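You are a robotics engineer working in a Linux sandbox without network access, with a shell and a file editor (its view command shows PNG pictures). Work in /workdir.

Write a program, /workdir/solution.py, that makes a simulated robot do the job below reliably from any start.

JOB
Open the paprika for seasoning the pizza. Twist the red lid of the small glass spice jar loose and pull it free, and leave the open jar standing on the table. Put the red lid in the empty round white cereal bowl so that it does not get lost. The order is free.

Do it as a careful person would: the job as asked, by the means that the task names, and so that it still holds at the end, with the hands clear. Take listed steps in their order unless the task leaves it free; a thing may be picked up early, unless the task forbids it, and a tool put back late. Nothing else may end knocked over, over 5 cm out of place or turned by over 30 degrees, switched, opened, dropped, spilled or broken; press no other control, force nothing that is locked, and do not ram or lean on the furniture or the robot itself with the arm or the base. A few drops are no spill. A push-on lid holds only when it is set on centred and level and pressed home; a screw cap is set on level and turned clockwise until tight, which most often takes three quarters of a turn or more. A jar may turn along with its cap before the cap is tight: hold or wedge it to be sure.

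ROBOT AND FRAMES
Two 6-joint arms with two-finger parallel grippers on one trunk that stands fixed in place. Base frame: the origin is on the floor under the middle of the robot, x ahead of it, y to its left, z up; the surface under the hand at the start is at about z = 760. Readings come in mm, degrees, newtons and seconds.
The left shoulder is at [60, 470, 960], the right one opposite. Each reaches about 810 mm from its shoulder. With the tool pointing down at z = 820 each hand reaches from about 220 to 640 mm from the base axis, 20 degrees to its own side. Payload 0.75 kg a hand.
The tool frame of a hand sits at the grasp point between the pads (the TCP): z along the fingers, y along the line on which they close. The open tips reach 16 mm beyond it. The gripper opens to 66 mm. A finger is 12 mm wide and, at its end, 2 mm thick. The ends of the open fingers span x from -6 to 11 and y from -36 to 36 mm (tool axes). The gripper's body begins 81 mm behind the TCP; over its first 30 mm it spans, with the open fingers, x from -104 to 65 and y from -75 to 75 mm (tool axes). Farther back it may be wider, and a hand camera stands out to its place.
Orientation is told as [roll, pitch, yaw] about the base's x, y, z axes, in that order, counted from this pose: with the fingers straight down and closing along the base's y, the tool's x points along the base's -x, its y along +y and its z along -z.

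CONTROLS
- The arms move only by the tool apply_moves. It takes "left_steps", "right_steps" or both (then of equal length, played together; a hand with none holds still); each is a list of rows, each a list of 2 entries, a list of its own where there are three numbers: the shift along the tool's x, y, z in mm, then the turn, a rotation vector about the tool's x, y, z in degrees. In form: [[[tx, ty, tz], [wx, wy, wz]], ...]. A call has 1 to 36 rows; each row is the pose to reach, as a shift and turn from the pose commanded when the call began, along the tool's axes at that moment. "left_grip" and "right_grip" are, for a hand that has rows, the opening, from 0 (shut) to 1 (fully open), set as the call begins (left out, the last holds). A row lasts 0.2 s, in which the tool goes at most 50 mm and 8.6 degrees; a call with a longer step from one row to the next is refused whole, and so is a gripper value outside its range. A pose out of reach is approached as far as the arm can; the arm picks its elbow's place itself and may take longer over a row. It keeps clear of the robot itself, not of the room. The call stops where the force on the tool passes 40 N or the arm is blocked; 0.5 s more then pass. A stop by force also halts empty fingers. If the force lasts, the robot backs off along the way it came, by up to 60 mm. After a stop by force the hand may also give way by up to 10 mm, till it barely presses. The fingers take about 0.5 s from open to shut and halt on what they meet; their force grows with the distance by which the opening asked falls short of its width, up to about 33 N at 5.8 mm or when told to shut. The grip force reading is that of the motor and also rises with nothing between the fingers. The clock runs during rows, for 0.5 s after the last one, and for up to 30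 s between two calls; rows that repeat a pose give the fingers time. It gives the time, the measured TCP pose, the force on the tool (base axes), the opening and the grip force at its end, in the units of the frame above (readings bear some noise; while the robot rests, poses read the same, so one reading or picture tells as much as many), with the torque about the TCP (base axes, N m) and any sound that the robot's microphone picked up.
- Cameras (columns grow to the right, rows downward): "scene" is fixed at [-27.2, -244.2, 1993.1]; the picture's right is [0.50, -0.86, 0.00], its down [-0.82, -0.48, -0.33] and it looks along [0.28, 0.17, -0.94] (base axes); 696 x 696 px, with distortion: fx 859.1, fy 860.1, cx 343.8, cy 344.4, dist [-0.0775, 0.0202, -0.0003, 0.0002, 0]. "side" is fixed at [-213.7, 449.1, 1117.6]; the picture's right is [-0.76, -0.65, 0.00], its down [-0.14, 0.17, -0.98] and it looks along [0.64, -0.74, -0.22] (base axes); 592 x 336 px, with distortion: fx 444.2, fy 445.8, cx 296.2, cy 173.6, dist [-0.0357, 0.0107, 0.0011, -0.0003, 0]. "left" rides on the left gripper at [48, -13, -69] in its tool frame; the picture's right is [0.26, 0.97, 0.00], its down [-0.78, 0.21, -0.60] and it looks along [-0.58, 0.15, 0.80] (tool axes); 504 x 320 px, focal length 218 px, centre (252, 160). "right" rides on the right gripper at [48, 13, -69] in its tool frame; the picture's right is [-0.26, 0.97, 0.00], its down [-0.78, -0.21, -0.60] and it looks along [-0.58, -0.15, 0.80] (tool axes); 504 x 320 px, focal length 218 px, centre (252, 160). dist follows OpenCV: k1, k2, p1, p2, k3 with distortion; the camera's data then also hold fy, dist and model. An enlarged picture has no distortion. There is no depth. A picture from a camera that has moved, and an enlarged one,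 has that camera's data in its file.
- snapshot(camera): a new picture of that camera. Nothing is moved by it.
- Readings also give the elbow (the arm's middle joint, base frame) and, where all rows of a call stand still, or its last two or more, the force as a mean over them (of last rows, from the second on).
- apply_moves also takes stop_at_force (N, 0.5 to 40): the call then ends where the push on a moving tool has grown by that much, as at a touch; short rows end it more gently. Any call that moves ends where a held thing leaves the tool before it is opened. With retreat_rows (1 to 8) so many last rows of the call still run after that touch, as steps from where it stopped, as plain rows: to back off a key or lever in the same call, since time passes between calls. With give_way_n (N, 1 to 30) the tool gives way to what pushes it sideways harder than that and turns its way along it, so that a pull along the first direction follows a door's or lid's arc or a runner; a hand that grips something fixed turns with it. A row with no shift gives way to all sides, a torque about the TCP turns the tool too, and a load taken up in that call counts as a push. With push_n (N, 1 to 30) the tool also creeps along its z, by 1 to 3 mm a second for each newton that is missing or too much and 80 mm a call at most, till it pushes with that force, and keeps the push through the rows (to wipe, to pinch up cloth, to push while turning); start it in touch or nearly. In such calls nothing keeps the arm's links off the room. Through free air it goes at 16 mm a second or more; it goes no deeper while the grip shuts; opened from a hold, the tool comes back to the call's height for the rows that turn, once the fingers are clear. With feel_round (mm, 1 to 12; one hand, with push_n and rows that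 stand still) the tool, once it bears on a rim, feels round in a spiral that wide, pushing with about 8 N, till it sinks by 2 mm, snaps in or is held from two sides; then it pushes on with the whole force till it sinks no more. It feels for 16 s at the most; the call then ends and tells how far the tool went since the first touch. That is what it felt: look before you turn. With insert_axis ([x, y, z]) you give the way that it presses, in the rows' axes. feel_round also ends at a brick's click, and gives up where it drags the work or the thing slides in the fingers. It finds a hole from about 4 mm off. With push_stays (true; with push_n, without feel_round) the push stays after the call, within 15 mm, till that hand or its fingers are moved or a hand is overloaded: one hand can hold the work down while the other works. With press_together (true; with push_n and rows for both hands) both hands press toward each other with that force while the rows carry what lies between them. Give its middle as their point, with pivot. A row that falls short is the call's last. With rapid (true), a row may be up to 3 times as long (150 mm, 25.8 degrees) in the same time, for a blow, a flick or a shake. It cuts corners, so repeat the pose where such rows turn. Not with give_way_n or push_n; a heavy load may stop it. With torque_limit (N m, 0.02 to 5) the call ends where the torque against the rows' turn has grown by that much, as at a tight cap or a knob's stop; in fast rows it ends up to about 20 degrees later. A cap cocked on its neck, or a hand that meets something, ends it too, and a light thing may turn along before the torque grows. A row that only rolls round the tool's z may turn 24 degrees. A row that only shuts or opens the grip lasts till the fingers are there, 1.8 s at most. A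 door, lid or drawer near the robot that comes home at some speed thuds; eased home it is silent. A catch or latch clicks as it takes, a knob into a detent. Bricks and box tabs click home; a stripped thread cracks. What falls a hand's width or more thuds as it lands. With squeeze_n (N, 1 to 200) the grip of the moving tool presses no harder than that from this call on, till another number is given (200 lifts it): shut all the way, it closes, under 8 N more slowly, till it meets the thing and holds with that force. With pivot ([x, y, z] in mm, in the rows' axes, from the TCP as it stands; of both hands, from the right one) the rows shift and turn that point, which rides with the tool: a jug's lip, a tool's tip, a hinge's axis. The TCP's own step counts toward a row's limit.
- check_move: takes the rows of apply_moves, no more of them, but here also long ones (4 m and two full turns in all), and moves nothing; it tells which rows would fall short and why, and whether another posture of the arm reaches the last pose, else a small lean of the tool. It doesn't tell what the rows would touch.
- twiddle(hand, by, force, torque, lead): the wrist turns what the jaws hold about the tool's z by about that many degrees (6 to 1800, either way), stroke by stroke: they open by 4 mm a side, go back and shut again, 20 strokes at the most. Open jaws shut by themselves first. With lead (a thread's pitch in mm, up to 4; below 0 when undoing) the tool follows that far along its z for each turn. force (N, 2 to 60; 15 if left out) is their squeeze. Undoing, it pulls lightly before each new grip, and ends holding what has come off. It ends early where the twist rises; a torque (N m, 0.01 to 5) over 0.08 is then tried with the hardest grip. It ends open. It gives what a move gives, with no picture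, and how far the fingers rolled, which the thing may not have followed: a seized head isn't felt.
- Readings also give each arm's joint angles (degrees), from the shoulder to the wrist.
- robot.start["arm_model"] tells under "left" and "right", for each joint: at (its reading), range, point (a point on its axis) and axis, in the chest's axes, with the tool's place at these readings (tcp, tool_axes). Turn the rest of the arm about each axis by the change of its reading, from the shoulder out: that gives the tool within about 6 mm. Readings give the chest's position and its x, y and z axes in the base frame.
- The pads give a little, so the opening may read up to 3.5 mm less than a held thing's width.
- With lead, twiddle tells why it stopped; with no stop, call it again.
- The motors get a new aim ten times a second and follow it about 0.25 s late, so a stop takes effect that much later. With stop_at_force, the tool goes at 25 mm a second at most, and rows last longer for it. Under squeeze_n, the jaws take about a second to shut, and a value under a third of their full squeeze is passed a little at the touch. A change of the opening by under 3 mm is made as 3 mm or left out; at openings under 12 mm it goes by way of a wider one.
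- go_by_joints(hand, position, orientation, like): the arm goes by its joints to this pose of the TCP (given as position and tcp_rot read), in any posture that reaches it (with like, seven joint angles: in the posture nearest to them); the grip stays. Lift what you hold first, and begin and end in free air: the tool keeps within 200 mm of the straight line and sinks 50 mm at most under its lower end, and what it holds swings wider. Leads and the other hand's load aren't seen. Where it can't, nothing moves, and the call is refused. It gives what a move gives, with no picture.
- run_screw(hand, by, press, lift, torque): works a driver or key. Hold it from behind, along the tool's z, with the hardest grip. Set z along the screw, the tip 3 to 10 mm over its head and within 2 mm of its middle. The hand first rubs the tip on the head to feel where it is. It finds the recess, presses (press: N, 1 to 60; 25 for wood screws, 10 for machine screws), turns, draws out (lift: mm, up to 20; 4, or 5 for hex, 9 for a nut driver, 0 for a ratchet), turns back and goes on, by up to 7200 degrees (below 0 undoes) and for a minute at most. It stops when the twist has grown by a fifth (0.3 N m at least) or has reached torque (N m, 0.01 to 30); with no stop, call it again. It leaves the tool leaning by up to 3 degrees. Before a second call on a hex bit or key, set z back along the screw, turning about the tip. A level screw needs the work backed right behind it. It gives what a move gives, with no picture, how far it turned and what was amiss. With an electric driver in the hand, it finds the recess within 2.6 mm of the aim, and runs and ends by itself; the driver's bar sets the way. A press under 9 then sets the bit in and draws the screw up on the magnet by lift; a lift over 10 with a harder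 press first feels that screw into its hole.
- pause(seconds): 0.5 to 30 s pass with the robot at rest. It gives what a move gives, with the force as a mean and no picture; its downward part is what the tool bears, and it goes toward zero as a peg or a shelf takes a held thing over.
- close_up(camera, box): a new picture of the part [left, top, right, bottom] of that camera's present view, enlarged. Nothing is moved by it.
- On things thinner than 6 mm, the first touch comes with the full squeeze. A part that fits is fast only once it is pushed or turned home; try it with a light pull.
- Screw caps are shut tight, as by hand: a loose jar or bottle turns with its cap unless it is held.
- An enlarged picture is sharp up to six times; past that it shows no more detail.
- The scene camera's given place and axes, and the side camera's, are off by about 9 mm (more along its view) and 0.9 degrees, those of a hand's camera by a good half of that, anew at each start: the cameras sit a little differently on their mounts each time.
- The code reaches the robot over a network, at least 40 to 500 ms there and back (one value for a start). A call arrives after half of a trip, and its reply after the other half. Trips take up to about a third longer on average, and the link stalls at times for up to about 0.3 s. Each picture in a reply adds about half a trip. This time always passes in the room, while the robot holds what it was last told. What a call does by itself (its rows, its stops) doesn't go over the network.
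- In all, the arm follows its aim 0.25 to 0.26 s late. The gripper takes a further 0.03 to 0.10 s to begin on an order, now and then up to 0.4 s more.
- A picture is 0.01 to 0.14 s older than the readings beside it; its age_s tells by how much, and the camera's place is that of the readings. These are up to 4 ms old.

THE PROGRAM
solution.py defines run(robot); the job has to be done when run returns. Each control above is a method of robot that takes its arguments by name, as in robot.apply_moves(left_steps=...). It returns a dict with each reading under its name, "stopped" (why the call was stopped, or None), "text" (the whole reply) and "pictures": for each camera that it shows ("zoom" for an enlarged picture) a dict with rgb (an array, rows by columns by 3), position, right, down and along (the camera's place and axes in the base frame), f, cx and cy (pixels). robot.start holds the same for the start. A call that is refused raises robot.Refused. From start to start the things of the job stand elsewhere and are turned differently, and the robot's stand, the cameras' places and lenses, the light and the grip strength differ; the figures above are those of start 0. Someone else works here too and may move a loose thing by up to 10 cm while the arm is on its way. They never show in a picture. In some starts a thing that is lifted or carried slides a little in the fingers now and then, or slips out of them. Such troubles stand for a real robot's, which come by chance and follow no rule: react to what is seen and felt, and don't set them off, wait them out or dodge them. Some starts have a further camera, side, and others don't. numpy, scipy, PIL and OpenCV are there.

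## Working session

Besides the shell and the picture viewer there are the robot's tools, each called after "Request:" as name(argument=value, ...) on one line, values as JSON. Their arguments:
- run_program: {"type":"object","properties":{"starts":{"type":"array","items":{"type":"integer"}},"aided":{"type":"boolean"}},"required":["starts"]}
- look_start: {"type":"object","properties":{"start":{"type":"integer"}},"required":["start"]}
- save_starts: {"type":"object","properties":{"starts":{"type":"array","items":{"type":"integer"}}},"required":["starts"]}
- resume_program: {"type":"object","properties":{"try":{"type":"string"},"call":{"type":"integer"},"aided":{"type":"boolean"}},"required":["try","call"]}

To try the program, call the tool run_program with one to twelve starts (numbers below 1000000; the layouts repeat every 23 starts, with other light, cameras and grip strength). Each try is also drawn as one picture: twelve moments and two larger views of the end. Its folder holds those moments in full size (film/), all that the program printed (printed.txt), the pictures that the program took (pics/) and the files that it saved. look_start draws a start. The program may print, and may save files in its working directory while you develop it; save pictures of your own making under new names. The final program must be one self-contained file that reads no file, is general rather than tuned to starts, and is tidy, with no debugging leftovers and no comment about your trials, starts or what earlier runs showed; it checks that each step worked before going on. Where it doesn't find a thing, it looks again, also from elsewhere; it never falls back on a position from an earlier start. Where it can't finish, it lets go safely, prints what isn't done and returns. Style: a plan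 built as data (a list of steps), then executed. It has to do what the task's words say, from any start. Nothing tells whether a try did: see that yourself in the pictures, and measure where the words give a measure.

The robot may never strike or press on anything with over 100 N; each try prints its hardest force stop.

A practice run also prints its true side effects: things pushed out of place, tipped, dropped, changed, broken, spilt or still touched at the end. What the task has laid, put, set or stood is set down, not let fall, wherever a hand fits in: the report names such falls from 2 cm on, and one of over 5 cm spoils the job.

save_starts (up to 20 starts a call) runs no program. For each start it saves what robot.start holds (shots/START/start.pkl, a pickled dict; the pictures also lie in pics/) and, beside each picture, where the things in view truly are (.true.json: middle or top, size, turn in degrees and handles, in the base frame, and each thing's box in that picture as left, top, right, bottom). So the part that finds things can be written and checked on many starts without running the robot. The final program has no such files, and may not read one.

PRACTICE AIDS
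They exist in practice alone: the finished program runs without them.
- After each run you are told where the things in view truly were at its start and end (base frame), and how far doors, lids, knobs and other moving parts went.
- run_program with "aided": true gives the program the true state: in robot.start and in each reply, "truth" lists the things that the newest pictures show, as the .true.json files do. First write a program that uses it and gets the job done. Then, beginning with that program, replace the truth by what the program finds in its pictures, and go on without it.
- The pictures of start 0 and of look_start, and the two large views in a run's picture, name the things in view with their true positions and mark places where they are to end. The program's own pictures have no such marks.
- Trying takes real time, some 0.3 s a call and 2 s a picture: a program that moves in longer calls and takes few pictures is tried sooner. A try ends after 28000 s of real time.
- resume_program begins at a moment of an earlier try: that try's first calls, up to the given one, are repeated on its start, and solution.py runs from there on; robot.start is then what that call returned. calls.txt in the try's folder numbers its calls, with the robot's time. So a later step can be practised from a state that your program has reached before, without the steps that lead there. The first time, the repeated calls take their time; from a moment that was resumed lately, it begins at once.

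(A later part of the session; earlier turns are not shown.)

Request:
run_program(starts=[3,6,10,15,22,17,8,18,14,16,0,13], aided=true)

```text
start 3: the program ran to its end; ended at 17 s after 13 calls; force stops 0; side effects: none; picture: runs/009_start3/film.png
truly, at the start (base frame, mm): spice jar middle [499.0, 116.0, 810.0], turned 46.0 degrees; lid middle [499.0, 116.0, 854.0], turned 46.0 degrees; small bowl middle [408.0, -110.0, 794.0], turned -126.0 degrees; mozzarella piece middle [582.0, -94.0, 794.0], turned -80.0 degrees; mozzarella piece middle [584.0, -119.0, 795.0], turned -87.0 degrees; salt shaker middle [420.0, 170.0, 804.0], turned -90.0 degrees; mozzarella crumb middle [577.0, -70.0, 772.0], turned -82.0 degrees; mozzarella piece middle [614.0, -142.0, 805.0], turned -89.0 degrees; mozzarella piece middle [597.0, -135.0, 784.0], turned -98.0 degrees; mozzarella piece middle [603.0, -92.0, 791.0], turned -92.0 degrees; mozzarella piece middle [597.0, -111.0, 778.0], turned -88.0 degrees; mozzarella piece middle [621.0, -113.0, 801.0], turned -56.0 degrees; mozzarella piece middle [599.0, -64.0, 790.0], turned -100.0 degrees; mozzarella piece middle [613.0, -85.0, 778.0], turned -104.0 degrees; mozzarella piece middle [625.0, -139.0, 785.0], turned -95.0 degrees; square bowl middle [634.0, -85.0, 804.0], turned -90.0 degrees
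truly, at the end (base frame, mm): spice jar middle [499.0, 116.0, 810.0], turned 46.0 degrees; lid middle [499.0, 116.0, 854.0], turned 46.0 degrees; small bowl middle [408.0, -110.0, 794.0], turned -126.0 degrees; mozzarella piece middle [582.0, -94.0, 794.0], turned -80.0 degrees; salt shaker middle [420.0, 170.0, 804.0], turned -90.0 degrees; mozzarella piece middle [584.0, -119.0, 795.0], turned -87.0 degrees; mozzarella crumb middle [577.0, -70.0, 772.0], turned -82.0 degrees; mozzarella piece middle [599.0, -64.0, 790.0], turned -100.0 degrees; mozzarella piece middle [603.0, -92.0, 791.0], turned -92.0 degrees; mozzarella piece middle [621.0, -113.0, 801.0], turned -56.0 degrees; mozzarella piece middle [614.0, -142.0, 805.0], turned -89.0 degrees; mozzarella piece middle [597.0, -111.0, 778.0], turned -88.0 degrees; square bowl middle [634.0, -85.0, 804.0], turned -90.0 degrees; mozzarella piece middle [597.0, -135.0, 784.0], turned -98.0 degrees; mozzarella piece middle [613.0, -85.0, 778.0], turned -104.0 degrees; mozzarella piece middle [628.0, -113.0, 786.0], turned -84.0 degrees
1 l both at [ 289.8  360.  1008.9] err [-0.2  0.  -1.1] [0.  0.4 0.2] F [10.5, -6.3, 5.2] M [0.23, 0.24, -0.01] gap 66.0  
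1 r both at [ 291.3 -378.9 1009.5] err [ 1.3  1.1 -0.5] [0.6 0.3 0. ] F [10.4, 4.6, 3.6] M [-0.14, 0.07, 0.01] gap 66.0  
6 l both at [ 482.1  207.8 1019.7] err [-1.6  0.5  1.5] [-0.3  0.2  0.3] F [-17.3, 8.4, -6.6] M [-0.08, -0.34, 0.09] gap 66.0  
8 l both at [ 394.8  147.6 1011.7] err [-0.2  1.2 -6.5] [0.4 0.7 0. ] F [-3.2, 5.4, -5.9] M [-0.32, -0.15, -0.09] gap 66.0  
10 l both at [ 292.7  358.9 1007.7] err [ 2.7 -1.1 -2.3] [-0.2  0.2  0.2] F [10.5, -5.7, 2.5] M [-0.02, -0.32, 0.03] gap 66.0  
11 r both at [ 418.5  -21.1 1029.1] err [-0.6 -4.2  2.9] [ 0.2 -0.1  0.2] F [-14.0, -19.3, -7.5] M [0.41, -0.17, 0.06] gap 66.0

start 6: the program ran to its end; ended at 18 s after 13 calls; force stops 0; side effects: none; picture: runs/009_start6/film.png
truly, at the start (base frame, mm): spice jar middle [490.0, 134.0, 810.0], turned 88.0 degrees; lid middle [490.0, 134.0, 854.0], turned 88.0 degrees; small bowl middle [350.0, -36.0, 794.0], turned 20.0 degrees; salt shaker middle [420.0, 220.0, 804.0], turned -90.0 degrees; mozzarella piece middle [584.0, -69.0, 795.0], turned -87.0 degrees; mozzarella piece middle [582.0, -44.0, 794.0], turned -80.0 degrees; mozzarella piece middle [614.0, -92.0, 805.0], turned -89.0 degrees; mozzarella piece middle [597.0, -85.0, 784.0], turned -98.0 degrees; mozzarella crumb middle [577.0, -20.0, 772.0], turned -82.0 degrees; mozzarella piece middle [603.0, -42.0, 791.0], turned -92.0 degrees; mozzarella piece middle [597.0, -61.0, 778.0], turned -88.0 degrees; mozzarella piece middle [621.0, -63.0, 801.0], turned -56.0 degrees; mozzarella piece middle [599.0, -14.0, 790.0], turned -100.0 degrees; mozzarella piece middle [625.0, -89.0, 785.0], turned -95.0 degrees; mozzarella piece middle [613.0, -35.0, 778.0], turned -104.0 degrees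; mozzarella piece middle [638.0, -98.0, 798.0], turned -91.0 degrees
truly, at the end (base frame, mm): spice jar middle [490.0, 134.0, 810.0], turned 88.0 degrees; lid middle [490.0, 134.0, 854.0], turned 88.0 degrees; small bowl middle [350.0, -36.0, 794.0], turned 20.0 degrees; salt shaker middle [420.0, 220.0, 804.0], turned -90.0 degrees; mozzarella piece middle [582.0, -44.0, 794.0], turned -80.0 degrees; mozzarella piece middle [584.0, -69.0, 795.0], turned -87.0 degrees; mozzarella crumb middle [577.0, -20.0, 772.0], turned -82.0 degrees; mozzarella piece middle [599.0, -14.0, 790.0], turned -100.0 degrees; mozzarella piece middle [603.0, -42.0, 791.0], turned -92.0 degrees; mozzarella piece middle [621.0, -63.0, 801.0], turned -56.0 degrees; mozzarella piece middle [614.0, -92.0, 805.0], turned -89.0 degrees; mozzarella piece middle [597.0, -61.0, 778.0], turned -88.0 degrees; mozzarella piece middle [597.0, -85.0, 784.0], turned -98.0 degrees; square bowl middle [634.0, -35.0, 804.0], turned -90.0 degrees; mozzarella piece middle [613.0, -35.0, 778.0], turned -104.0 degrees; mozzarella piece middle [628.0, -63.0, 786.0], turned -84.0 degrees
1 l both at [ 290.   361.4 1008.9] err [ 0.   1.4 -1.1] [-0.1  0.6  0.1] F [9.7, -5.9, 5.0] M [0.24, 0.37, 0.02] gap 66.0  
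1 r both at [ 290.9 -377.5 1009.5] err [ 0.9  2.5 -0.5] [ 0.5  0.2 -0.2] F [12.8, 5.3, 2.4] M [0.01, -0.3, -0.09] gap 66.0  
6 l both at [ 474.5  225.9 1020.4] err [0.5 0.9 2.2] [-0.1 -0.   0.2] F [-15.2, 7.6, -6.3] M [-0.08, -0.39, 0.09] gap 66.0  
8 l both at [ 385.2  164.2 1012.2] err [-0.8  0.5 -6. ] [0.5 0.6 0. ] F [-4.2, 5.7, -7.8] M [-0.33, -0.19, -0.09] gap 66.0  
10 l both at [ 292.9  360.2 1010.1] err [2.9 0.2 0.1] [-0.3  0.3  0.1] F [9.6, -5.6, 1.5] M [-0.06, -0.43, 0.06] gap 66.0  
11 r both at [ 410.1   -2.9 1031.2] err [-1.8 -2.6  5. ] [ 0.3 -0.  -0.2] F [-14.9, -22.0, -9.0] M [0.28, -0.1, 0.04] gap 66.0

start 10: the program ran to its end; ended at 20 s after 13 calls; force stops 0; side effects: none; picture: runs/009_start10/film.png
truly, at the start (base frame, mm): spice jar middle [371.0, 96.0, 810.0], turned 95.0 degrees; lid middle [371.0, 96.0, 854.0], turned 95.0 degrees; small bowl middle [342.0, -140.0, 794.0], turned 119.0 degrees; salt shaker middle [420.0, 170.0, 804.0], turned -90.0 degrees; mozzarella piece middle [582.0, -95.0, 794.0], turned -80.0 degrees; mozzarella piece middle [584.0, -119.0, 795.0], turned -87.0 degrees; mozzarella crumb middle [576.0, -70.0, 772.0], turned -82.0 degrees; mozzarella piece middle [603.0, -92.0, 791.0], turned -92.0 degrees; mozzarella piece middle [599.0, -65.0, 790.0], turned -100.0 degrees; mozzarella piece middle [614.0, -142.0, 805.0], turned -89.0 degrees; mozzarella piece middle [597.0, -135.0, 784.0], turned -98.0 degrees; mozzarella piece middle [597.0, -111.0, 778.0], turned -88.0 degrees; mozzarella piece middle [621.0, -113.0, 801.0], turned -56.0 degrees; mozzarella piece middle [613.0, -85.0, 778.0], turned -104.0 degrees; square bowl middle [634.0, -85.0, 804.0], turned -90.0 degrees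; mozzarella piece middle [628.0, -113.0, 786.0], turned -84.0 degrees
truly, at the end (base frame, mm): spice jar middle [371.0, 96.0, 810.0], turned 95.0 degrees; lid middle [371.0, 96.0, 854.0], turned 95.0 degrees; small bowl middle [342.0, -140.0, 794.0], turned 119.0 degrees; salt shaker middle [420.0, 170.0, 804.0], turned -90.0 degrees; pastry brush middle [520.0, 480.0, 766.0], turned -85.0 degrees; mozzarella piece middle [582.0, -95.0, 794.0], turned -80.0 degrees; mozzarella piece middle [584.0, -119.0, 795.0], turned -87.0 degrees; mozzarella crumb middle [576.0, -70.0, 772.0], turned -82.0 degrees; mozzarella piece middle [599.0, -65.0, 790.0], turned -100.0 degrees; mozzarella piece middle [603.0, -92.0, 791.0], turned -92.0 degrees; mozzarella piece middle [597.0, -111.0, 778.0], turned -88.0 degrees; mozzarella piece middle [597.0, -135.0, 784.0], turned -98.0 degrees; mozzarella piece middle [614.0, -142.0, 805.0], turned -89.0 degrees; mozzarella piece middle [621.0, -113.0, 801.0], turned -56.0 degrees; mozzarella piece middle [613.0, -85.0, 778.0], turned -104.0 degrees; wooden spoon middle [600.0, 450.0, 768.0], turned -94.0 degrees
1 l both at [ 290.1  358.8 1007.7] err [ 0.1 -1.2 -2.3] [-0.4  0.6  0.3] F [9.8, -5.5, 4.6] M [0.28, 0.37, -0.01] gap 66.1  
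1 r both at [ 289.9 -379.4 1008.7] err [-0.1  0.6 -1.3] [0.7 0.6 0.2] F [9.4, 4.6, 3.8] M [-0.19, 0.24, 0.03] gap 66.1  
6 l both at [ 363.2  191.8 1021. ] err [-1.   2.3  2.8] [-0.4 -0.2  0.2] F [-11.2, 8.4, -6.5] M [-0.13, -0.38, 0.1] gap 66.1  
8 l both at [ 267.7  138.5 1020.3] err [-0.6  1.9  2.1] [-0.2 -0.5 -0.1] F [-4.9, 13.5, -6.4] M [-0.44, -0.06, -0.13] gap 66.1  
10 l both at [ 292.3  356.6 1007.4] err [ 2.3 -3.4 -2.6] [-0.4  0.1  0. ] F [9.3, -5.4, 2.5] M [-0.02, -0.32, 0.02] gap 66.1  
11 r both at [ 301.8  -48.2 1028.9] err [ 0.4 -4.3  2.7] [ 0.3  0.1 -0.1] F [-5.5, -11.3, -3.1] M [-0.27, 0.25, 0.01] gap 66.1

start 15: the program ran to its end; ended at 19 s after 13 calls; force stops 0; side effects: none; picture: runs/009_start15/film.png
truly, at the start (base frame, mm): spice jar middle [452.0, 153.0, 810.0], turned 42.0 degrees; lid middle [452.0, 153.0, 854.0], turned 42.0 degrees; small bowl middle [370.0, -105.0, 794.0], turned 139.0 degrees; salt shaker middle [420.0, 220.0, 804.0], turned -90.0 degrees; mozzarella piece middle [582.0, -45.0, 794.0], turned -80.0 degrees; mozzarella piece middle [584.0, -69.0, 795.0], turned -87.0 degrees; mozzarella crumb middle [577.0, -20.0, 772.0], turned -82.0 degrees; mozzarella piece middle [614.0, -92.0, 805.0], turned -89.0 degrees; mozzarella piece middle [597.0, -85.0, 784.0], turned -98.0 degrees; mozzarella piece middle [603.0, -42.0, 791.0], turned -92.0 degrees; mozzarella piece middle [621.0, -63.0, 801.0], turned -56.0 degrees; mozzarella piece middle [597.0, -61.0, 778.0], turned -88.0 degrees; mozzarella piece middle [599.0, -15.0, 790.0], turned -100.0 degrees
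truly, at the end (base frame, mm): spice jar middle [452.0, 153.0, 810.0], turned 42.0 degrees; lid middle [452.0, 153.0, 854.0], turned 42.0 degrees; small bowl middle [370.0, -105.0, 794.0], turned 139.0 degrees; salt shaker middle [420.0, 220.0, 804.0], turned -90.0 degrees; mozzarella piece middle [582.0, -45.0, 794.0], turned -80.0 degrees; mozzarella piece middle [584.0, -69.0, 795.0], turned -87.0 degrees; mozzarella crumb middle [577.0, -20.0, 772.0], turned -82.0 degrees; mozzarella piece middle [599.0, -15.0, 790.0], turned -100.0 degrees; mozzarella piece middle [603.0, -42.0, 791.0], turned -92.0 degrees; mozzarella piece middle [621.0, -63.0, 801.0], turned -56.0 degrees; mozzarella piece middle [614.0, -92.0, 805.0], turned -89.0 degrees; mozzarella piece middle [597.0, -61.0, 778.0], turned -88.0 degrees; mozzarella piece middle [597.0, -85.0, 784.0], turned -98.0 degrees; mozzarella piece middle [613.0, -35.0, 778.0], turned -104.0 degrees; square bowl middle [634.0, -35.0, 804.0], turned -90.0 degrees; mozzarella piece middle [628.0, -63.0, 786.0], turned -84.0 degrees
1 l both at [ 292.1  358.5 1009.2] err [ 2.1 -1.5 -0.8] [-0.1  0.4  0.1] F [9.7, -6.6, 6.8] M [0.27, 0.32, -0.01] gap 66.0  
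1 r both at [ 291.6 -378.4 1009.2] err [ 1.6  1.6 -0.8] [ 0.5  0.6 -0.2] F [9.5, 3.9, 4.9] M [-0.22, 0.43, 0.02] gap 66.0  
6 l both at [ 435.9  247.5 1018.3] err [-0.5  3.4  0.1] [-0.1 -0.   0.4] F [-14.3, 8.3, -7.3] M [-0.11, -0.35, 0.12] gap 66.0  
8 l both at [ 348.   185.1 1014.4] err [-0.   1.5 -3.8] [ 0.5  0.5 -0.2] F [-5.0, 9.0, -7.0] M [-0.3, -0.14, -0.04] gap 66.0  
10 l both at [ 290.6  358.4 1010.1] err [ 0.6 -1.6  0.1] [-0.1  0.1  0.2] F [9.8, -5.6, 4.0] M [-0.01, -0.34, 0.04] gap 66.0  
11 r both at [ 379.1   14.2 1028.9] err [ 1.1 -1.6  2.7] [ 0.3  0.  -0. ] F [-12.0, -19.9, -7.3] M [0.4, -0.2, 0.01] gap 66.0

start 22: the program ran to its end; ended at 22 s after 13 calls; force stops 0; side effects: none; picture: runs/009_start22/film.png
truly, at the start (base frame, mm): spice jar middle [487.0, 172.0, 810.0], turned -149.0 degrees; lid middle [487.0, 172.0, 854.0], turned -149.0 degrees; small bowl middle [353.0, -31.0, 794.0], turned -132.0 degrees; mozzarella piece middle [582.0, -45.0, 794.0], turned -80.0 degrees; mozzarella piece middle [584.0, -69.0, 795.0], turned -87.0 degrees; mozzarella piece middle [603.0, -42.0, 791.0], turned -92.0 degrees; mozzarella piece middle [614.0, -92.0, 805.0], turned -89.0 degrees; mozzarella piece middle [599.0, -15.0, 790.0], turned -100.0 degrees; mozzarella piece middle [597.0, -85.0, 784.0], turned -98.0 degrees; mozzarella piece middle [621.0, -63.0, 801.0], turned -56.0 degrees; salt shaker middle [420.0, 220.0, 804.0], turned -90.0 degrees; mozzarella piece middle [613.0, -35.0, 778.0], turned -104.0 degrees; square bowl middle [634.0, -35.0, 804.0], turned -90.0 degrees; mozzarella piece middle [628.0, -63.0, 786.0], turned -84.0 degrees; mozzarella piece middle [638.0, -98.0, 798.0], turned -91.0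 degrees; mozzarella piece middle [645.0, -49.0, 774.0], turned -90.0 degrees
truly, at the end (base frame, mm): spice jar middle [487.0, 172.0, 810.0], turned -149.0 degrees; lid middle [487.0, 172.0, 854.0], turned -149.0 degrees; small bowl middle [353.0, -31.0, 794.0], turned -132.0 degrees; salt shaker middle [420.0, 220.0, 804.0], turned -90.0 degrees; mozzarella piece middle [582.0, -45.0, 794.0], turned -80.0 degrees; mozzarella piece middle [584.0, -69.0, 795.0], turned -87.0 degrees; mozzarella piece middle [599.0, -15.0, 790.0], turned -100.0 degrees; mozzarella piece middle [603.0, -42.0, 791.0], turned -92.0 degrees; mozzarella piece middle [621.0, -63.0, 801.0], turned -56.0 degrees; mozzarella piece middle [614.0, -92.0, 805.0], turned -89.0 degrees; mozzarella piece middle [597.0, -61.0, 778.0], turned -88.0 degrees; square bowl middle [634.0, -35.0, 804.0], turned -90.0 degrees; mozzarella piece middle [597.0, -85.0, 784.0], turned -98.0 degrees; mozzarella piece middle [613.0, -35.0, 778.0], turned -104.0 degrees; mozzarella piece middle [628.0, -63.0, 786.0], turned -84.0 degrees; mozzarella piece middle [625.0, -89.0, 785.0], turned -95.0 degrees
1 l both at [ 289.4  359.7 1008.4] err [-0.6 -0.3 -1.6] [-0.3  0.4 -0.2] F [7.5, -5.1, 4.4] M [0.24, 0.27, 0.02] gap 66.1  
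1 r both at [ 291.8 -380.2 1009.7] err [ 1.8 -0.2 -0.3] [ 0.7  0.1 -0.1] F [11.0, 5.7, 2.2] M [0.05, -0.36, -0.06] gap 66.1  
6 l both at [ 467.   263.8 1019.3] err [-1.5  1.9  1.1] [-0.2  0.1  0.2] F [-13.1, 5.7, -6.0] M [-0.03, -0.42, 0.1] gap 66.1  
8 l both at [ 382.3  199.9 1013.3] err [-0.8  0.9 -4.9] [0.3 0.7 0. ] F [-4.1, 5.5, -6.5] M [-0.37, -0.21, -0.12] gap 66.1  
10 l both at [ 291.5  359.6 1007.7] err [ 1.5 -0.4 -2.3] [-0.2  0.1 -0. ] F [10.1, -5.5, 1.2] M [-0.03, -0.45, 0.08] gap 66.1  
11 r both at [ 412.6   33.1 1032. ] err [ 1.4 -2.9  5.8] [ 0.6 -0.2 -0.2] F [-15.0, -22.5, -9.1] M [0.35, -0.11, 0.05] gap 66.1

start 17: the program ran to its end; ended at 19 s after 13 calls; force stops 0; side effects: none; picture: runs/009_start17/film.png
truly, at the start (base frame, mm): spice jar middle [488.0, -35.0, 810.0], turned 133.0 degrees; lid middle [488.0, -35.0, 854.0], turned 133.0 degrees; small bowl middle [352.0, -45.0, 794.0], turned 79.0 degrees; salt shaker middle [470.0, 270.0, 804.0], turned -90.0 degrees; mozzarella piece middle [634.0, -19.0, 795.0], turned -87.0 degrees; mozzarella piece middle [632.0, 5.0, 794.0], turned -80.0 degrees; mozzarella piece middle [664.0, -42.0, 805.0], turned -89.0 degrees; mozzarella piece middle [647.0, -35.0, 784.0], turned -98.0 degrees; mozzarella piece middle [647.0, -11.0, 778.0], turned -88.0 degrees; mozzarella piece middle [671.0, -13.0, 801.0], turned -56.0 degrees; mozzarella piece middle [653.0, 8.0, 791.0], turned -92.0 degrees
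truly, at the end (base frame, mm): spice jar middle [488.0, -35.0, 810.0], turned 133.0 degrees; lid middle [488.0, -35.0, 854.0], turned 133.0 degrees; small bowl middle [352.0, -45.0, 794.0], turned 79.0 degrees; salt shaker middle [470.0, 270.0, 804.0], turned -90.0 degrees; mozzarella piece middle [634.0, -19.0, 795.0], turned -87.0 degrees; mozzarella piece middle [632.0, 5.0, 794.0], turned -80.0 degrees; mozzarella piece middle [664.0, -42.0, 805.0], turned -89.0 degrees; mozzarella piece middle [647.0, -35.0, 784.0], turned -98.0 degrees; mozzarella piece middle [671.0, -13.0, 801.0], turned -56.0 degrees; mozzarella piece middle [647.0, -11.0, 778.0], turned -88.0 degrees; mozzarella piece middle [688.0, -48.0, 798.0], turned -91.0 degrees; mozzarella piece middle [653.0, 8.0, 791.0], turned -92.0 degrees; mozzarella piece middle [675.0, -39.0, 785.0], turned -95.0 degrees; mozzarella piece middle [649.0, 35.0, 790.0], turned -100.0 degrees; mozzarella piece middle [663.0, 15.0, 778.0], turned -104.0 degrees; square bowl middle [684.0, 15.0, 804.0], turned -90.0 degrees
1 l both at [ 290.3  359.7 1007.7] err [ 0.3 -0.3 -2.3] [-0.6  0.6 -0. ] F [10.5, -5.7, 5.0] M [0.25, 0.31, -0.04] gap 66.0  
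1 r both at [ 291.  -379.3 1008.8] err [ 1.   0.7 -1.2] [0.4 0.4 0. ] F [9.9, 4.8, 5.3] M [-0.19, 0.37, 0.01] gap 66.0  
6 l both at [ 482.1   60.4 1021.7] err [0.4 1.9 3.5] [-0.2 -0.   0.3] F [-17.7, 14.9, -6.0] M [-0.2, -0.35, 0.13] gap 66.0  
8 l both at [ 384.2    5.2 1021.7] err [-0.8  0.9  3.5] [-0.4 -0.  -0.4] F [-14.1, 24.5, -10.1] M [-0.36, -0.11, -0.12] gap 66.0  
10 l both at [ 292.   358.9 1008.9] err [ 2.  -1.1 -1.1] [-0.5  0.3  0.3] F [10.4, -6.4, 1.2] M [-0.03, -0.38, 0.03] gap 66.0  
11 r both at [ 396.1 -163.4 1027.1] err [-2.7 -4.1  0.9] [ 0.1  0.2 -0.1] F [-8.9, -10.5, -3.3] M [-0.26, 0.39, 0.04] gap 66.0

start 8: the program ran to its end; ended at 17 s after 13 calls; force stops 0; side effects: none; picture: runs/009_start8/film.png
truly, at the start (base frame, mm): spice jar middle [379.0, 111.0, 810.0], turned 71.0 degrees; lid middle [379.0, 111.0, 854.0], turned 71.0 degrees; small bowl middle [345.0, -29.0, 794.0], turned 112.0 degrees; salt shaker middle [470.0, 270.0, 804.0], turned -90.0 degrees; mozzarella piece middle [634.0, -19.0, 795.0], turned -87.0 degrees; mozzarella piece middle [632.0, 6.0, 794.0], turned -80.0 degrees; mozzarella crumb middle [627.0, 30.0, 772.0], turned -82.0 degrees; mozzarella piece middle [647.0, -35.0, 784.0], turned -98.0 degrees; mozzarella piece middle [664.0, -42.0, 805.0], turned -89.0 degrees
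truly, at the end (base frame, mm): spice jar middle [379.0, 111.0, 810.0], turned 71.0 degrees; lid middle [379.0, 111.0, 854.0], turned 71.0 degrees; small bowl middle [345.0, -29.0, 794.0], turned 112.0 degrees; salt shaker middle [470.0, 270.0, 804.0], turned -90.0 degrees; mozzarella piece middle [632.0, 6.0, 794.0], turned -80.0 degrees; mozzarella piece middle [634.0, -19.0, 795.0], turned -87.0 degrees; mozzarella crumb middle [627.0, 30.0, 772.0], turned -82.0 degrees; mozzarella piece middle [647.0, -35.0, 784.0], turned -98.0 degrees; mozzarella piece middle [664.0, -42.0, 805.0], turned -89.0 degrees; mozzarella piece middle [653.0, 8.0, 791.0], turned -92.0 degrees; mozzarella piece middle [647.0, -11.0, 778.0], turned -88.0 degrees; pastry brush middle [570.0, 580.0, 766.0], turned -85.0 degrees; mozzarella piece middle [649.0, 36.0, 790.0], turned -100.0 degrees; mozzarella piece middle [671.0, -13.0, 801.0], turned -56.0 degrees; mozzarella piece middle [688.0, -48.0, 798.0], turned -91.0 degrees; square bowl middle [684.0, 15.0, 804.0], turned -90.0 degrees
1 l both at [ 290.3  359.1 1010. ] err [ 0.3 -0.9  0. ] [-0.2  0.5  0. ] F [9.8, -5.9, 5.2] M [0.23, 0.3, 0.0] gap 66.0  
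1 r both at [ 291.3 -380.  1010.2] err [1.3 0.  0.2] [ 0.6  0.3 -0.1] F [10.7, 4.3, 5.4] M [-0.25, 0.34, 0.02] gap 66.0  
6 l both at [ 370.3  208.2 1020. ] err [-0.4  4.   1.8] [-0.2 -0.2  0.3] F [-7.8, 5.9, -3.5] M [0.04, -0.12, 0.04] gap 66.0  
8 l both at [ 275.2  152.5 1019.4] err [-0.7  2.5  1.2] [-0.3 -0.5  0. ] F [-4.6, 11.7, -4.8] M [-0.34, -0.02, -0.08] gap 66.0  
10 l both at [ 290.6  357.3 1008.8] err [ 0.6 -2.7 -1.2] [-0.2  0.2  0. ] F [10.9, -5.4, 2.5] M [-0.09, -0.34, 0.04] gap 66.0  
11 r both at [ 307.9  -34.4 1028.3] err [-1.6 -5.5  2.1] [ 0.1  0.  -0.3] F [-7.5, -13.7, -4.1] M [-0.33, 0.17, 0.03] gap 66.0

start 18: the program ran to its end; ended at 20 s after 13 calls; force stops 0; side effects: none; picture: runs/009_start18/film.png
truly, at the start (base frame, mm): spice jar middle [421.0, 64.0, 810.0], turned -4.0 degrees; lid middle [421.0, 64.0, 854.0], turned -4.0 degrees; small bowl middle [500.0, -255.0, 794.0], turned 116.0 degrees; salt shaker middle [520.0, 170.0, 804.0], turned -90.0 degrees
truly, at the end (base frame, mm): spice jar middle [421.0, 64.0, 810.0], turned -4.0 degrees; lid middle [421.0, 64.0, 854.0], turned -4.0 degrees; small bowl middle [500.0, -255.0, 794.0], turned 116.0 degrees; salt shaker middle [520.0, 170.0, 804.0], turned -90.0 degrees; mozzarella piece middle [682.0, -95.0, 794.0], turned -80.0 degrees; mozzarella piece middle [684.0, -119.0, 795.0], turned -87.0 degrees; mozzarella crumb middle [676.0, -70.0, 772.0], turned -82.0 degrees; pastry brush middle [620.0, 480.0, 766.0], turned -85.0 degrees; mozzarella piece middle [699.0, -65.0, 790.0], turned -100.0 degrees; mozzarella piece middle [703.0, -92.0, 791.0], turned -92.0 degrees; mozzarella piece middle [697.0, -111.0, 778.0], turned -88.0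 degrees; mozzarella piece middle [697.0, -135.0, 784.0], turned -98.0 degrees; mozzarella piece middle [714.0, -142.0, 805.0], turned -89.0 degrees; mozzarella piece middle [721.0, -113.0, 801.0], turned -56.0 degrees
1 l both at [ 290.4  359.2 1008.1] err [ 0.4 -0.8 -1.9] [-0.3  0.8 -0. ] F [8.2, -5.4, 2.7] M [0.18, 0.16, 0.01] gap 66.1  
1 r both at [ 290.5 -378.8 1009.5] err [ 0.5  1.2 -0.5] [0.3 0.5 0. ] F [11.2, 5.1, 5.0] M [-0.16, 0.22, 0.03] gap 66.1  
6 l both at [ 413.   160.2 1020.7] err [-0.1  2.9  2.5] [-0.4  0.   0.2] F [-13.1, 9.3, -6.2] M [-0.21, -0.41, 0.08] gap 66.1  
8 l both at [ 317.9  104.5 1016. ] err [ 0.   1.9 -2.2] [0.2 0.2 0.1] F [-4.6, 9.9, -7.4] M [-0.42, -0.15, -0.11] gap 66.1  
10 l both at [ 291.3  359.1 1007.9] err [ 1.3 -0.9 -2.1] [-0.6  0.3 -0.1] F [10.4, -7.7, 2.6] M [-0.04, -0.41, 0.07] gap 66.1  
11 r both at [ 342.8  -75.9 1028. ] err [-1.6 -4.5  1.8] [-0.   0.1 -0.1] F [-8.9, -14.4, -4.8] M [-0.24, 0.21, 0.0] gap 66.1

start 14: the program ran to its end; ended at 16 s after 13 calls; force stops 0; side effects: none; picture: runs/009_start14/film.png
truly, at the start (base frame, mm): spice jar middle [372.0, 146.0, 810.0], turned 118.0 degrees; lid middle [372.0, 146.0, 854.0], turned 118.0 degrees; small bowl middle [513.0, -163.0, 794.0], turned 175.0 degrees; salt shaker middle [470.0, 320.0, 804.0], turned -90.0 degrees; flowered plate middle [686.0, 267.0, 769.0], turned -90.0 degrees; mozzarella crumb middle [627.0, 80.0, 772.0], turned -82.0 degrees; mozzarella piece middle [649.0, 85.0, 790.0], turned -100.0 degrees; mozzarella piece middle [632.0, 55.0, 794.0], turned -80.0 degrees; mozzarella crumb middle [689.0, 126.0, 773.0], turned -75.0 degrees; pastry brush middle [570.0, 630.0, 766.0], turned -85.0 degrees;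 basil sprig middle [726.0, 184.0, 794.0], turned -89.0 degrees; mozzarella piece middle [653.0, 58.0, 791.0], turned -92.0 degrees; mozzarella piece middle [634.0, 31.0, 795.0], turned -87.0 degrees; wooden spoon middle [650.0, 600.0, 768.0], turned -94.0 degrees; mozzarella piece middle [663.0, 65.0, 778.0], turned -104.0 degrees; mozzarella crumb middle [677.0, 87.0, 769.0], turned -88.0 degrees
truly, at the end (base frame, mm): spice jar middle [372.0, 146.0, 810.0], turned 118.0 degrees; lid middle [372.0, 146.0, 854.0], turned 118.0 degrees; small bowl middle [513.0, -163.0, 794.0], turned 175.0 degrees; salt shaker middle [470.0, 320.0, 804.0], turned -90.0 degrees; mozzarella piece middle [634.0, 31.0, 795.0], turned -87.0 degrees; mozzarella piece middle [632.0, 55.0, 794.0], turned -80.0 degrees; mozzarella crumb middle [627.0, 80.0, 772.0], turned -82.0 degrees; mozzarella piece middle [647.0, 15.0, 784.0], turned -98.0 degrees; mozzarella piece middle [664.0, 8.0, 805.0], turned -89.0 degrees; mozzarella piece middle [647.0, 39.0, 778.0], turned -88.0 degrees; mozzarella piece middle [653.0, 58.0, 791.0], turned -92.0 degrees; mozzarella piece middle [649.0, 85.0, 790.0], turned -100.0 degrees; mozzarella piece middle [671.0, 37.0, 801.0], turned -56.0 degrees; mozzarella piece middle [663.0, 65.0, 778.0], turned -104.0 degrees
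1 l both at [ 291.1  359.7 1008.6] err [ 1.1 -0.3 -1.4] [ 0.2  0.4 -0.1] F [11.8, -5.9, 6.2] M [0.29, 0.37, -0.01] gap 66.0  
1 r both at [ 290.2 -379.7 1008.2] err [ 0.2  0.3 -1.8] [ 0.8  0.6 -0. ] F [9.2, 4.3, 5.2] M [-0.19, 0.35, 0.01] gap 66.0  
6 l both at [ 360.5  240.3 1019.1] err [-1.1  1.6  0.9] [ 0.3 -0.4  0.5] F [-12.3, 9.2, -7.2] M [-0.05, -0.4, 0.1] gap 66.0  
8 l both at [ 268.5  185.4 1017.7] err [-0.1  2.2 -0.5] [ 0.  -0.5  0. ] F [-5.2, 11.7, -7.6] M [-0.4, -0.08, -0.11] gap 66.0  
10 l both at [ 292.6  358.7 1009.2] err [ 2.6 -1.3 -0.8] [-0.  -0.3 -0.1] F [11.7, -6.0, 2.3] M [-0.04, -0.43, 0.03] gap 66.0  
11 r both at [ 303.3    2.5 1031. ] err [-1.9 -2.2  4.8] [ 0.4 -0.2 -0.1] F [-6.9, -16.0, -5.3] M [0.3, -0.17, 0.01] gap 66.0

start 16: the program ran to its end; ended at 19 s after 13 calls; force stops 0; side effects: none; picture: runs/009_start16/film.png
truly, at the start (base frame, mm): spice jar middle [477.0, 172.0, 810.0], turned 57.0 degrees; lid middle [477.0, 172.0, 854.0], turned 57.0 degrees; small bowl middle [393.0, -120.0, 794.0], turned -88.0 degrees; mozzarella piece middle [634.0, 31.0, 795.0], turned -87.0 degrees; mozzarella piece middle [632.0, 55.0, 794.0], turned -80.0 degrees; mozzarella piece middle [664.0, 8.0, 805.0], turned -89.0 degrees; mozzarella piece middle [647.0, 15.0, 784.0], turned -98.0 degrees; mozzarella crumb middle [627.0, 80.0, 772.0], turned -82.0 degrees; mozzarella piece middle [647.0, 39.0, 778.0], turned -88.0 degrees; mozzarella piece middle [653.0, 58.0, 791.0], turned -92.0 degrees; mozzarella piece middle [671.0, 37.0, 801.0], turned -56.0 degrees; mozzarella piece middle [649.0, 85.0, 790.0], turned -100.0 degrees; mozzarella piece middle [675.0, 11.0, 785.0], turned -95.0 degrees; mozzarella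 piece middle [688.0, 2.0, 798.0], turned -91.0 degrees; salt shaker middle [470.0, 320.0, 804.0], turned -90.0 degrees; mozzarella piece middle [663.0, 65.0, 778.0], turned -104.0 degrees
truly, at the end (base frame, mm): spice jar middle [477.0, 172.0, 810.0], turned 57.0 degrees; lid middle [477.0, 172.0, 854.0], turned 57.0 degrees; small bowl middle [393.0, -120.0, 794.0], turned -88.0 degrees; salt shaker middle [470.0, 320.0, 804.0], turned -90.0 degrees; mozzarella piece middle [632.0, 55.0, 794.0], turned -80.0 degrees; mozzarella piece middle [634.0, 31.0, 795.0], turned -87.0 degrees; mozzarella crumb middle [627.0, 80.0, 772.0], turned -82.0 degrees; mozzarella piece middle [664.0, 8.0, 805.0], turned -89.0 degrees; mozzarella piece middle [647.0, 15.0, 784.0], turned -98.0 degrees; mozzarella piece middle [653.0, 58.0, 791.0], turned -92.0 degrees; mozzarella piece middle [671.0, 37.0, 801.0], turned -56.0 degrees; mozzarella piece middle [649.0, 85.0, 790.0], turned -100.0 degrees; mozzarella piece middle [647.0, 39.0, 778.0], turned -88.0 degrees; mozzarella piece middle [663.0, 65.0, 778.0], turned -104.0 degrees; square bowl middle [684.0, 65.0, 804.0], turned -90.0 degrees; mozzarella piece middle [675.0, 11.0, 785.0], turned -95.0 degrees
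1 l both at [ 290.8  359.7 1010.1] err [ 0.8 -0.3  0.1] [-0.1  0.6  0.1] F [10.7, -4.2, 5.2] M [0.07, 0.37, -0.03] gap 65.9  
1 r both at [ 288.9 -379.5 1008. ] err [-1.1  0.5 -2. ] [ 0.9  0.3 -0. ] F [7.6, 3.6, 0.1] M [0.03, -0.38, -0.06] gap 65.9  
6 l both at [ 456.   262.9 1016.7] err [-2.9  0.8 -1.5] [-0.1  0.3  0.4] F [-14.2, 7.4, -7.4] M [-0.02, -0.36, 0.08] gap 65.9  
8 l both at [ 373.   200.3 1011.9] err [-0.1  0.7 -6.3] [ 0.3  0.7 -0.1] F [-4.2, 7.7, -7.9] M [-0.33, -0.13, -0.07] gap 65.9  
10 l both at [ 292.5  358.2 1009.4] err [ 2.5 -1.8 -0.6] [-0.2  0.2 -0.2] F [10.4, -7.4, 3.2] M [0.0, -0.4, 0.03] gap 65.9  
11 r both at [ 401.9   32.6 1031.5] err [-0.1 -2.9  5.3] [ 0.4 -0.1 -0.2] F [-13.3, -19.8, -9.1] M [0.25, -0.21, 0.02] gap 65.9

start 0: the program ran to its end; ended at 23 s after 13 calls; force stops 0; side effects: none; picture: runs/009_start0/film.png
truly, at the start (base frame, mm): spice jar middle [364.0, 38.0, 810.0], turned -125.0 degrees; lid middle [364.0, 38.0, 854.0], turned -125.0 degrees; small bowl middle [334.0, -140.0, 794.0], turned 64.0 degrees; mozzarella piece middle [584.0, -19.0, 795.0], turned -87.0 degrees; salt shaker middle [420.0, 270.0, 804.0], turned -90.0 degrees; mozzarella piece middle [582.0, 6.0, 794.0], turned -80.0 degrees; mozzarella piece middle [614.0, -42.0, 805.0], turned -89.0 degrees; mozzarella piece middle [597.0, -35.0, 784.0], turned -98.0 degrees; mozzarella piece middle [621.0, -13.0, 801.0], turned -56.0 degrees; mozzarella piece middle [603.0, 8.0, 791.0], turned -92.0 degrees; mozzarella piece middle [638.0, -48.0, 798.0], turned -91.0 degrees; mozzarella piece middle [625.0, -39.0, 785.0], turned -95.0 degrees; mozzarella piece middle [599.0, 36.0, 790.0], turned -100.0 degrees; mozzarella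 piece middle [613.0, 15.0, 778.0], turned -104.0 degrees; square bowl middle [634.0, 15.0, 804.0], turned -90.0 degrees; mozzarella piece middle [649.0, -32.0, 780.0], turned -87.0 degrees
truly, at the end (base frame, mm): spice jar middle [364.0, 38.0, 810.0], turned -125.0 degrees; lid middle [364.0, 38.0, 854.0], turned -125.0 degrees; small bowl middle [334.0, -140.0, 794.0], turned 64.0 degrees; salt shaker middle [420.0, 270.0, 804.0], turned -90.0 degrees; mozzarella piece middle [584.0, -19.0, 795.0], turned -87.0 degrees; pastry brush middle [520.0, 580.0, 766.0], turned -85.0 degrees; mozzarella piece middle [582.0, 6.0, 794.0], turned -80.0 degrees; mozzarella piece middle [614.0, -42.0, 805.0], turned -89.0 degrees; mozzarella piece middle [597.0, -35.0, 784.0], turned -98.0 degrees; mozzarella piece middle [621.0, -13.0, 801.0], turned -56.0 degrees; mozzarella piece middle [603.0, 8.0, 791.0], turned -92.0 degrees; mozzarella piece middle [599.0, 36.0, 790.0], turned -100.0 degrees; wooden spoon middle [600.0, 550.0, 768.0], turned -94.0 degrees; mozzarella piece middle [625.0, -39.0, 785.0], turned -95.0 degrees; mozzarella piece middle [638.0, -48.0, 798.0], turned -91.0 degrees; mozzarella piece middle [613.0, 15.0, 778.0], turned -104.0 degrees
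1 l both at [ 290.1  358.1 1011.2] err [ 0.1 -1.9  1.2] [-0.3  0.8 -0. ] F [11.0, -6.9, 5.6] M [0.26, 0.35, -0.01] gap 66.0  
1 r both at [ 291.3 -376.9 1009.1] err [ 1.3  3.1 -0.9] [ 0.3  0.2 -0. ] F [11.3, 5.5, 3.3] M [-0.07, -0.24, -0.04] gap 66.0  
6 l both at [ 361.8  133.8 1019.5] err [0.5 1.9 1.3] [-0.4  0.1  0.3] F [-11.6, 13.5, -7.7] M [-0.21, -0.32, 0.12] gap 66.0  
8 l both at [ 262.2   85.3 1020.5] err [-0.1  3.2  2.3] [-0.2 -0.3  0. ] F [-6.5, 15.3, -7.6] M [-0.26, -0.12, -0.04] gap 66.0  
10 l both at [ 293.4  360.1 1008.6] err [ 3.4  0.1 -1.4] [-0.7  0.3  0.3] F [11.3, -6.6, 3.0] M [-0.06, -0.39, 0.03] gap 66.0  
11 r both at [ 290.6 -103.6 1029.2] err [-0.8 -3.5  3. ] [0.1 0.2 0. ] F [-7.4, -12.8, -3.6] M [-0.37, 0.28, 0.01] gap 66.0

start 13: the program ran to its end; ended at 17 s after 13 calls; force stops 0; side effects: none; picture: runs/009_start13/film.png
truly, at the start (base frame, mm): spice jar middle [418.0, 96.0, 810.0], turned 87.0 degrees; lid middle [418.0, 96.0, 854.0], turned 87.0 degrees; small bowl middle [440.0, -60.0, 794.0], turned -133.0 degrees; salt shaker middle [520.0, 270.0, 804.0], turned -90.0 degrees; mozzarella piece middle [684.0, -19.0, 795.0], turned -87.0 degrees; mozzarella piece middle [682.0, 5.0, 794.0], turned -80.0 degrees; mozzarella piece middle [697.0, -35.0, 784.0], turned -98.0 degrees; mozzarella crumb middle [677.0, 30.0, 772.0], turned -82.0 degrees; mozzarella piece middle [714.0, -42.0, 805.0], turned -89.0 degrees; mozzarella piece middle [697.0, -11.0, 778.0], turned -88.0 degrees; mozzarella piece middle [703.0, 8.0, 791.0], turned -92.0 degrees; mozzarella piece middle [721.0, -13.0, 801.0], turned -56.0 degrees; mozzarella piece middle [699.0, 35.0, 790.0], turned -100.0 degrees; mozzarella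 piece middle [725.0, -39.0, 785.0], turned -95.0 degrees; mozzarella piece middle [738.0, -48.0, 798.0], turned -91.0 degrees; mozzarella piece middle [713.0, 15.0, 778.0], turned -104.0 degrees
truly, at the end (base frame, mm): spice jar middle [418.0, 96.0, 810.0], turned 87.0 degrees; lid middle [418.0, 96.0, 854.0], turned 87.0 degrees; small bowl middle [440.0, -60.0, 794.0], turned -133.0 degrees; salt shaker middle [520.0, 270.0, 804.0], turned -90.0 degrees; mozzarella piece middle [684.0, -19.0, 795.0], turned -87.0 degrees; mozzarella piece middle [682.0, 5.0, 794.0], turned -80.0 degrees; mozzarella crumb middle [677.0, 30.0, 772.0], turned -82.0 degrees; mozzarella piece middle [697.0, -35.0, 784.0], turned -98.0 degrees; mozzarella piece middle [714.0, -42.0, 805.0], turned -89.0 degrees; mozzarella piece middle [697.0, -11.0, 778.0], turned -88.0 degrees; mozzarella piece middle [703.0, 8.0, 791.0], turned -92.0 degrees; mozzarella piece middle [699.0, 35.0, 790.0], turned -100.0 degrees; mozzarella piece middle [721.0, -13.0, 801.0], turned -56.0 degrees
1 l both at [ 289.1  357.9 1008.6] err [-0.9 -2.1 -1.4] [-0.2  0.8  0.2] F [9.8, -4.5, 5.8] M [0.29, 0.38, 0.02] gap 66.0  
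1 r both at [ 291.2 -379.2 1008.4] err [ 1.2  0.8 -1.6] [ 0.7  0.1 -0.1] F [9.7, 5.1, 3.3] M [-0.08, -0.22, -0.04] gap 66.0  
6 l both at [ 406.7  191.6 1020.6] err [-1.5  2.7  2.4] [-0.1 -0.3  0.5] F [-12.3, 8.5, -6.1] M [-0.22, -0.4, 0.1] gap 66.0  
8 l both at [ 314.7  134.3 1017.1] err [ 0.1  1.3 -1.1] [-0.1  0.1 -0.1] F [-6.3, 11.3, -7.2] M [-0.45, -0.1, -0.09] gap 66.0  
10 l both at [ 292.   358.9 1009. ] err [ 2.  -1.1 -1. ] [-0.5  0.1  0.1] F [10.2, -5.3, 2.4] M [-0.07, -0.38, 0.04] gap 66.0  
11 r both at [ 342.9  -43.  1030.2] err [-0.8 -2.   4. ] [ 0.3 -0.2 -0. ] F [-8.5, -12.9, -4.9] M [0.29, -0.1, -0.01] gap 66.0
```

```bash
cd /workdir; ls runs/009_start3/pics/*.png | tr '\n' ' '; python - <<'E'
import pickle,cv2,numpy as np
rows=[]
for s in (3,15,22,17):
    log=pickle.load(open(f'runs/009_start{s}/log.pkl','rb'))
    ps=[(k['camera'],list(r['pictures'].values())[0]['rgb']) for n,k,r in log if n=='snapshot']
    rows.append(np.hstack([cv2.resize(p,(int(p.shape[1]*230/p.shape[0]),230),interpolation=cv2.INTER_AREA) for i,(c,p) in enumerate(ps) if i in(0,2,3,4,5,6)]))
cv2.imwrite('/tmp/m0.png',np.vstack(rows)[...,::-1])
E
```

```text
runs/009_start3/pics/000_left.png runs/009_start3/pics/000_right.png runs/009_start3/pics/000_scene.png runs/009_start3/pics/000_side.png runs/009_start3/pics/002_scene.png runs/009_start3/pics/003_side.png runs/009_start3/pics/004_left.png runs/009_start3/pics/005_right.png runs/009_start3/pics/007_left.png runs/009_start3/pics/010_left.png runs/009_start3/pics/014_right.png runs/009_start3/pics/015_scene.png 
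```

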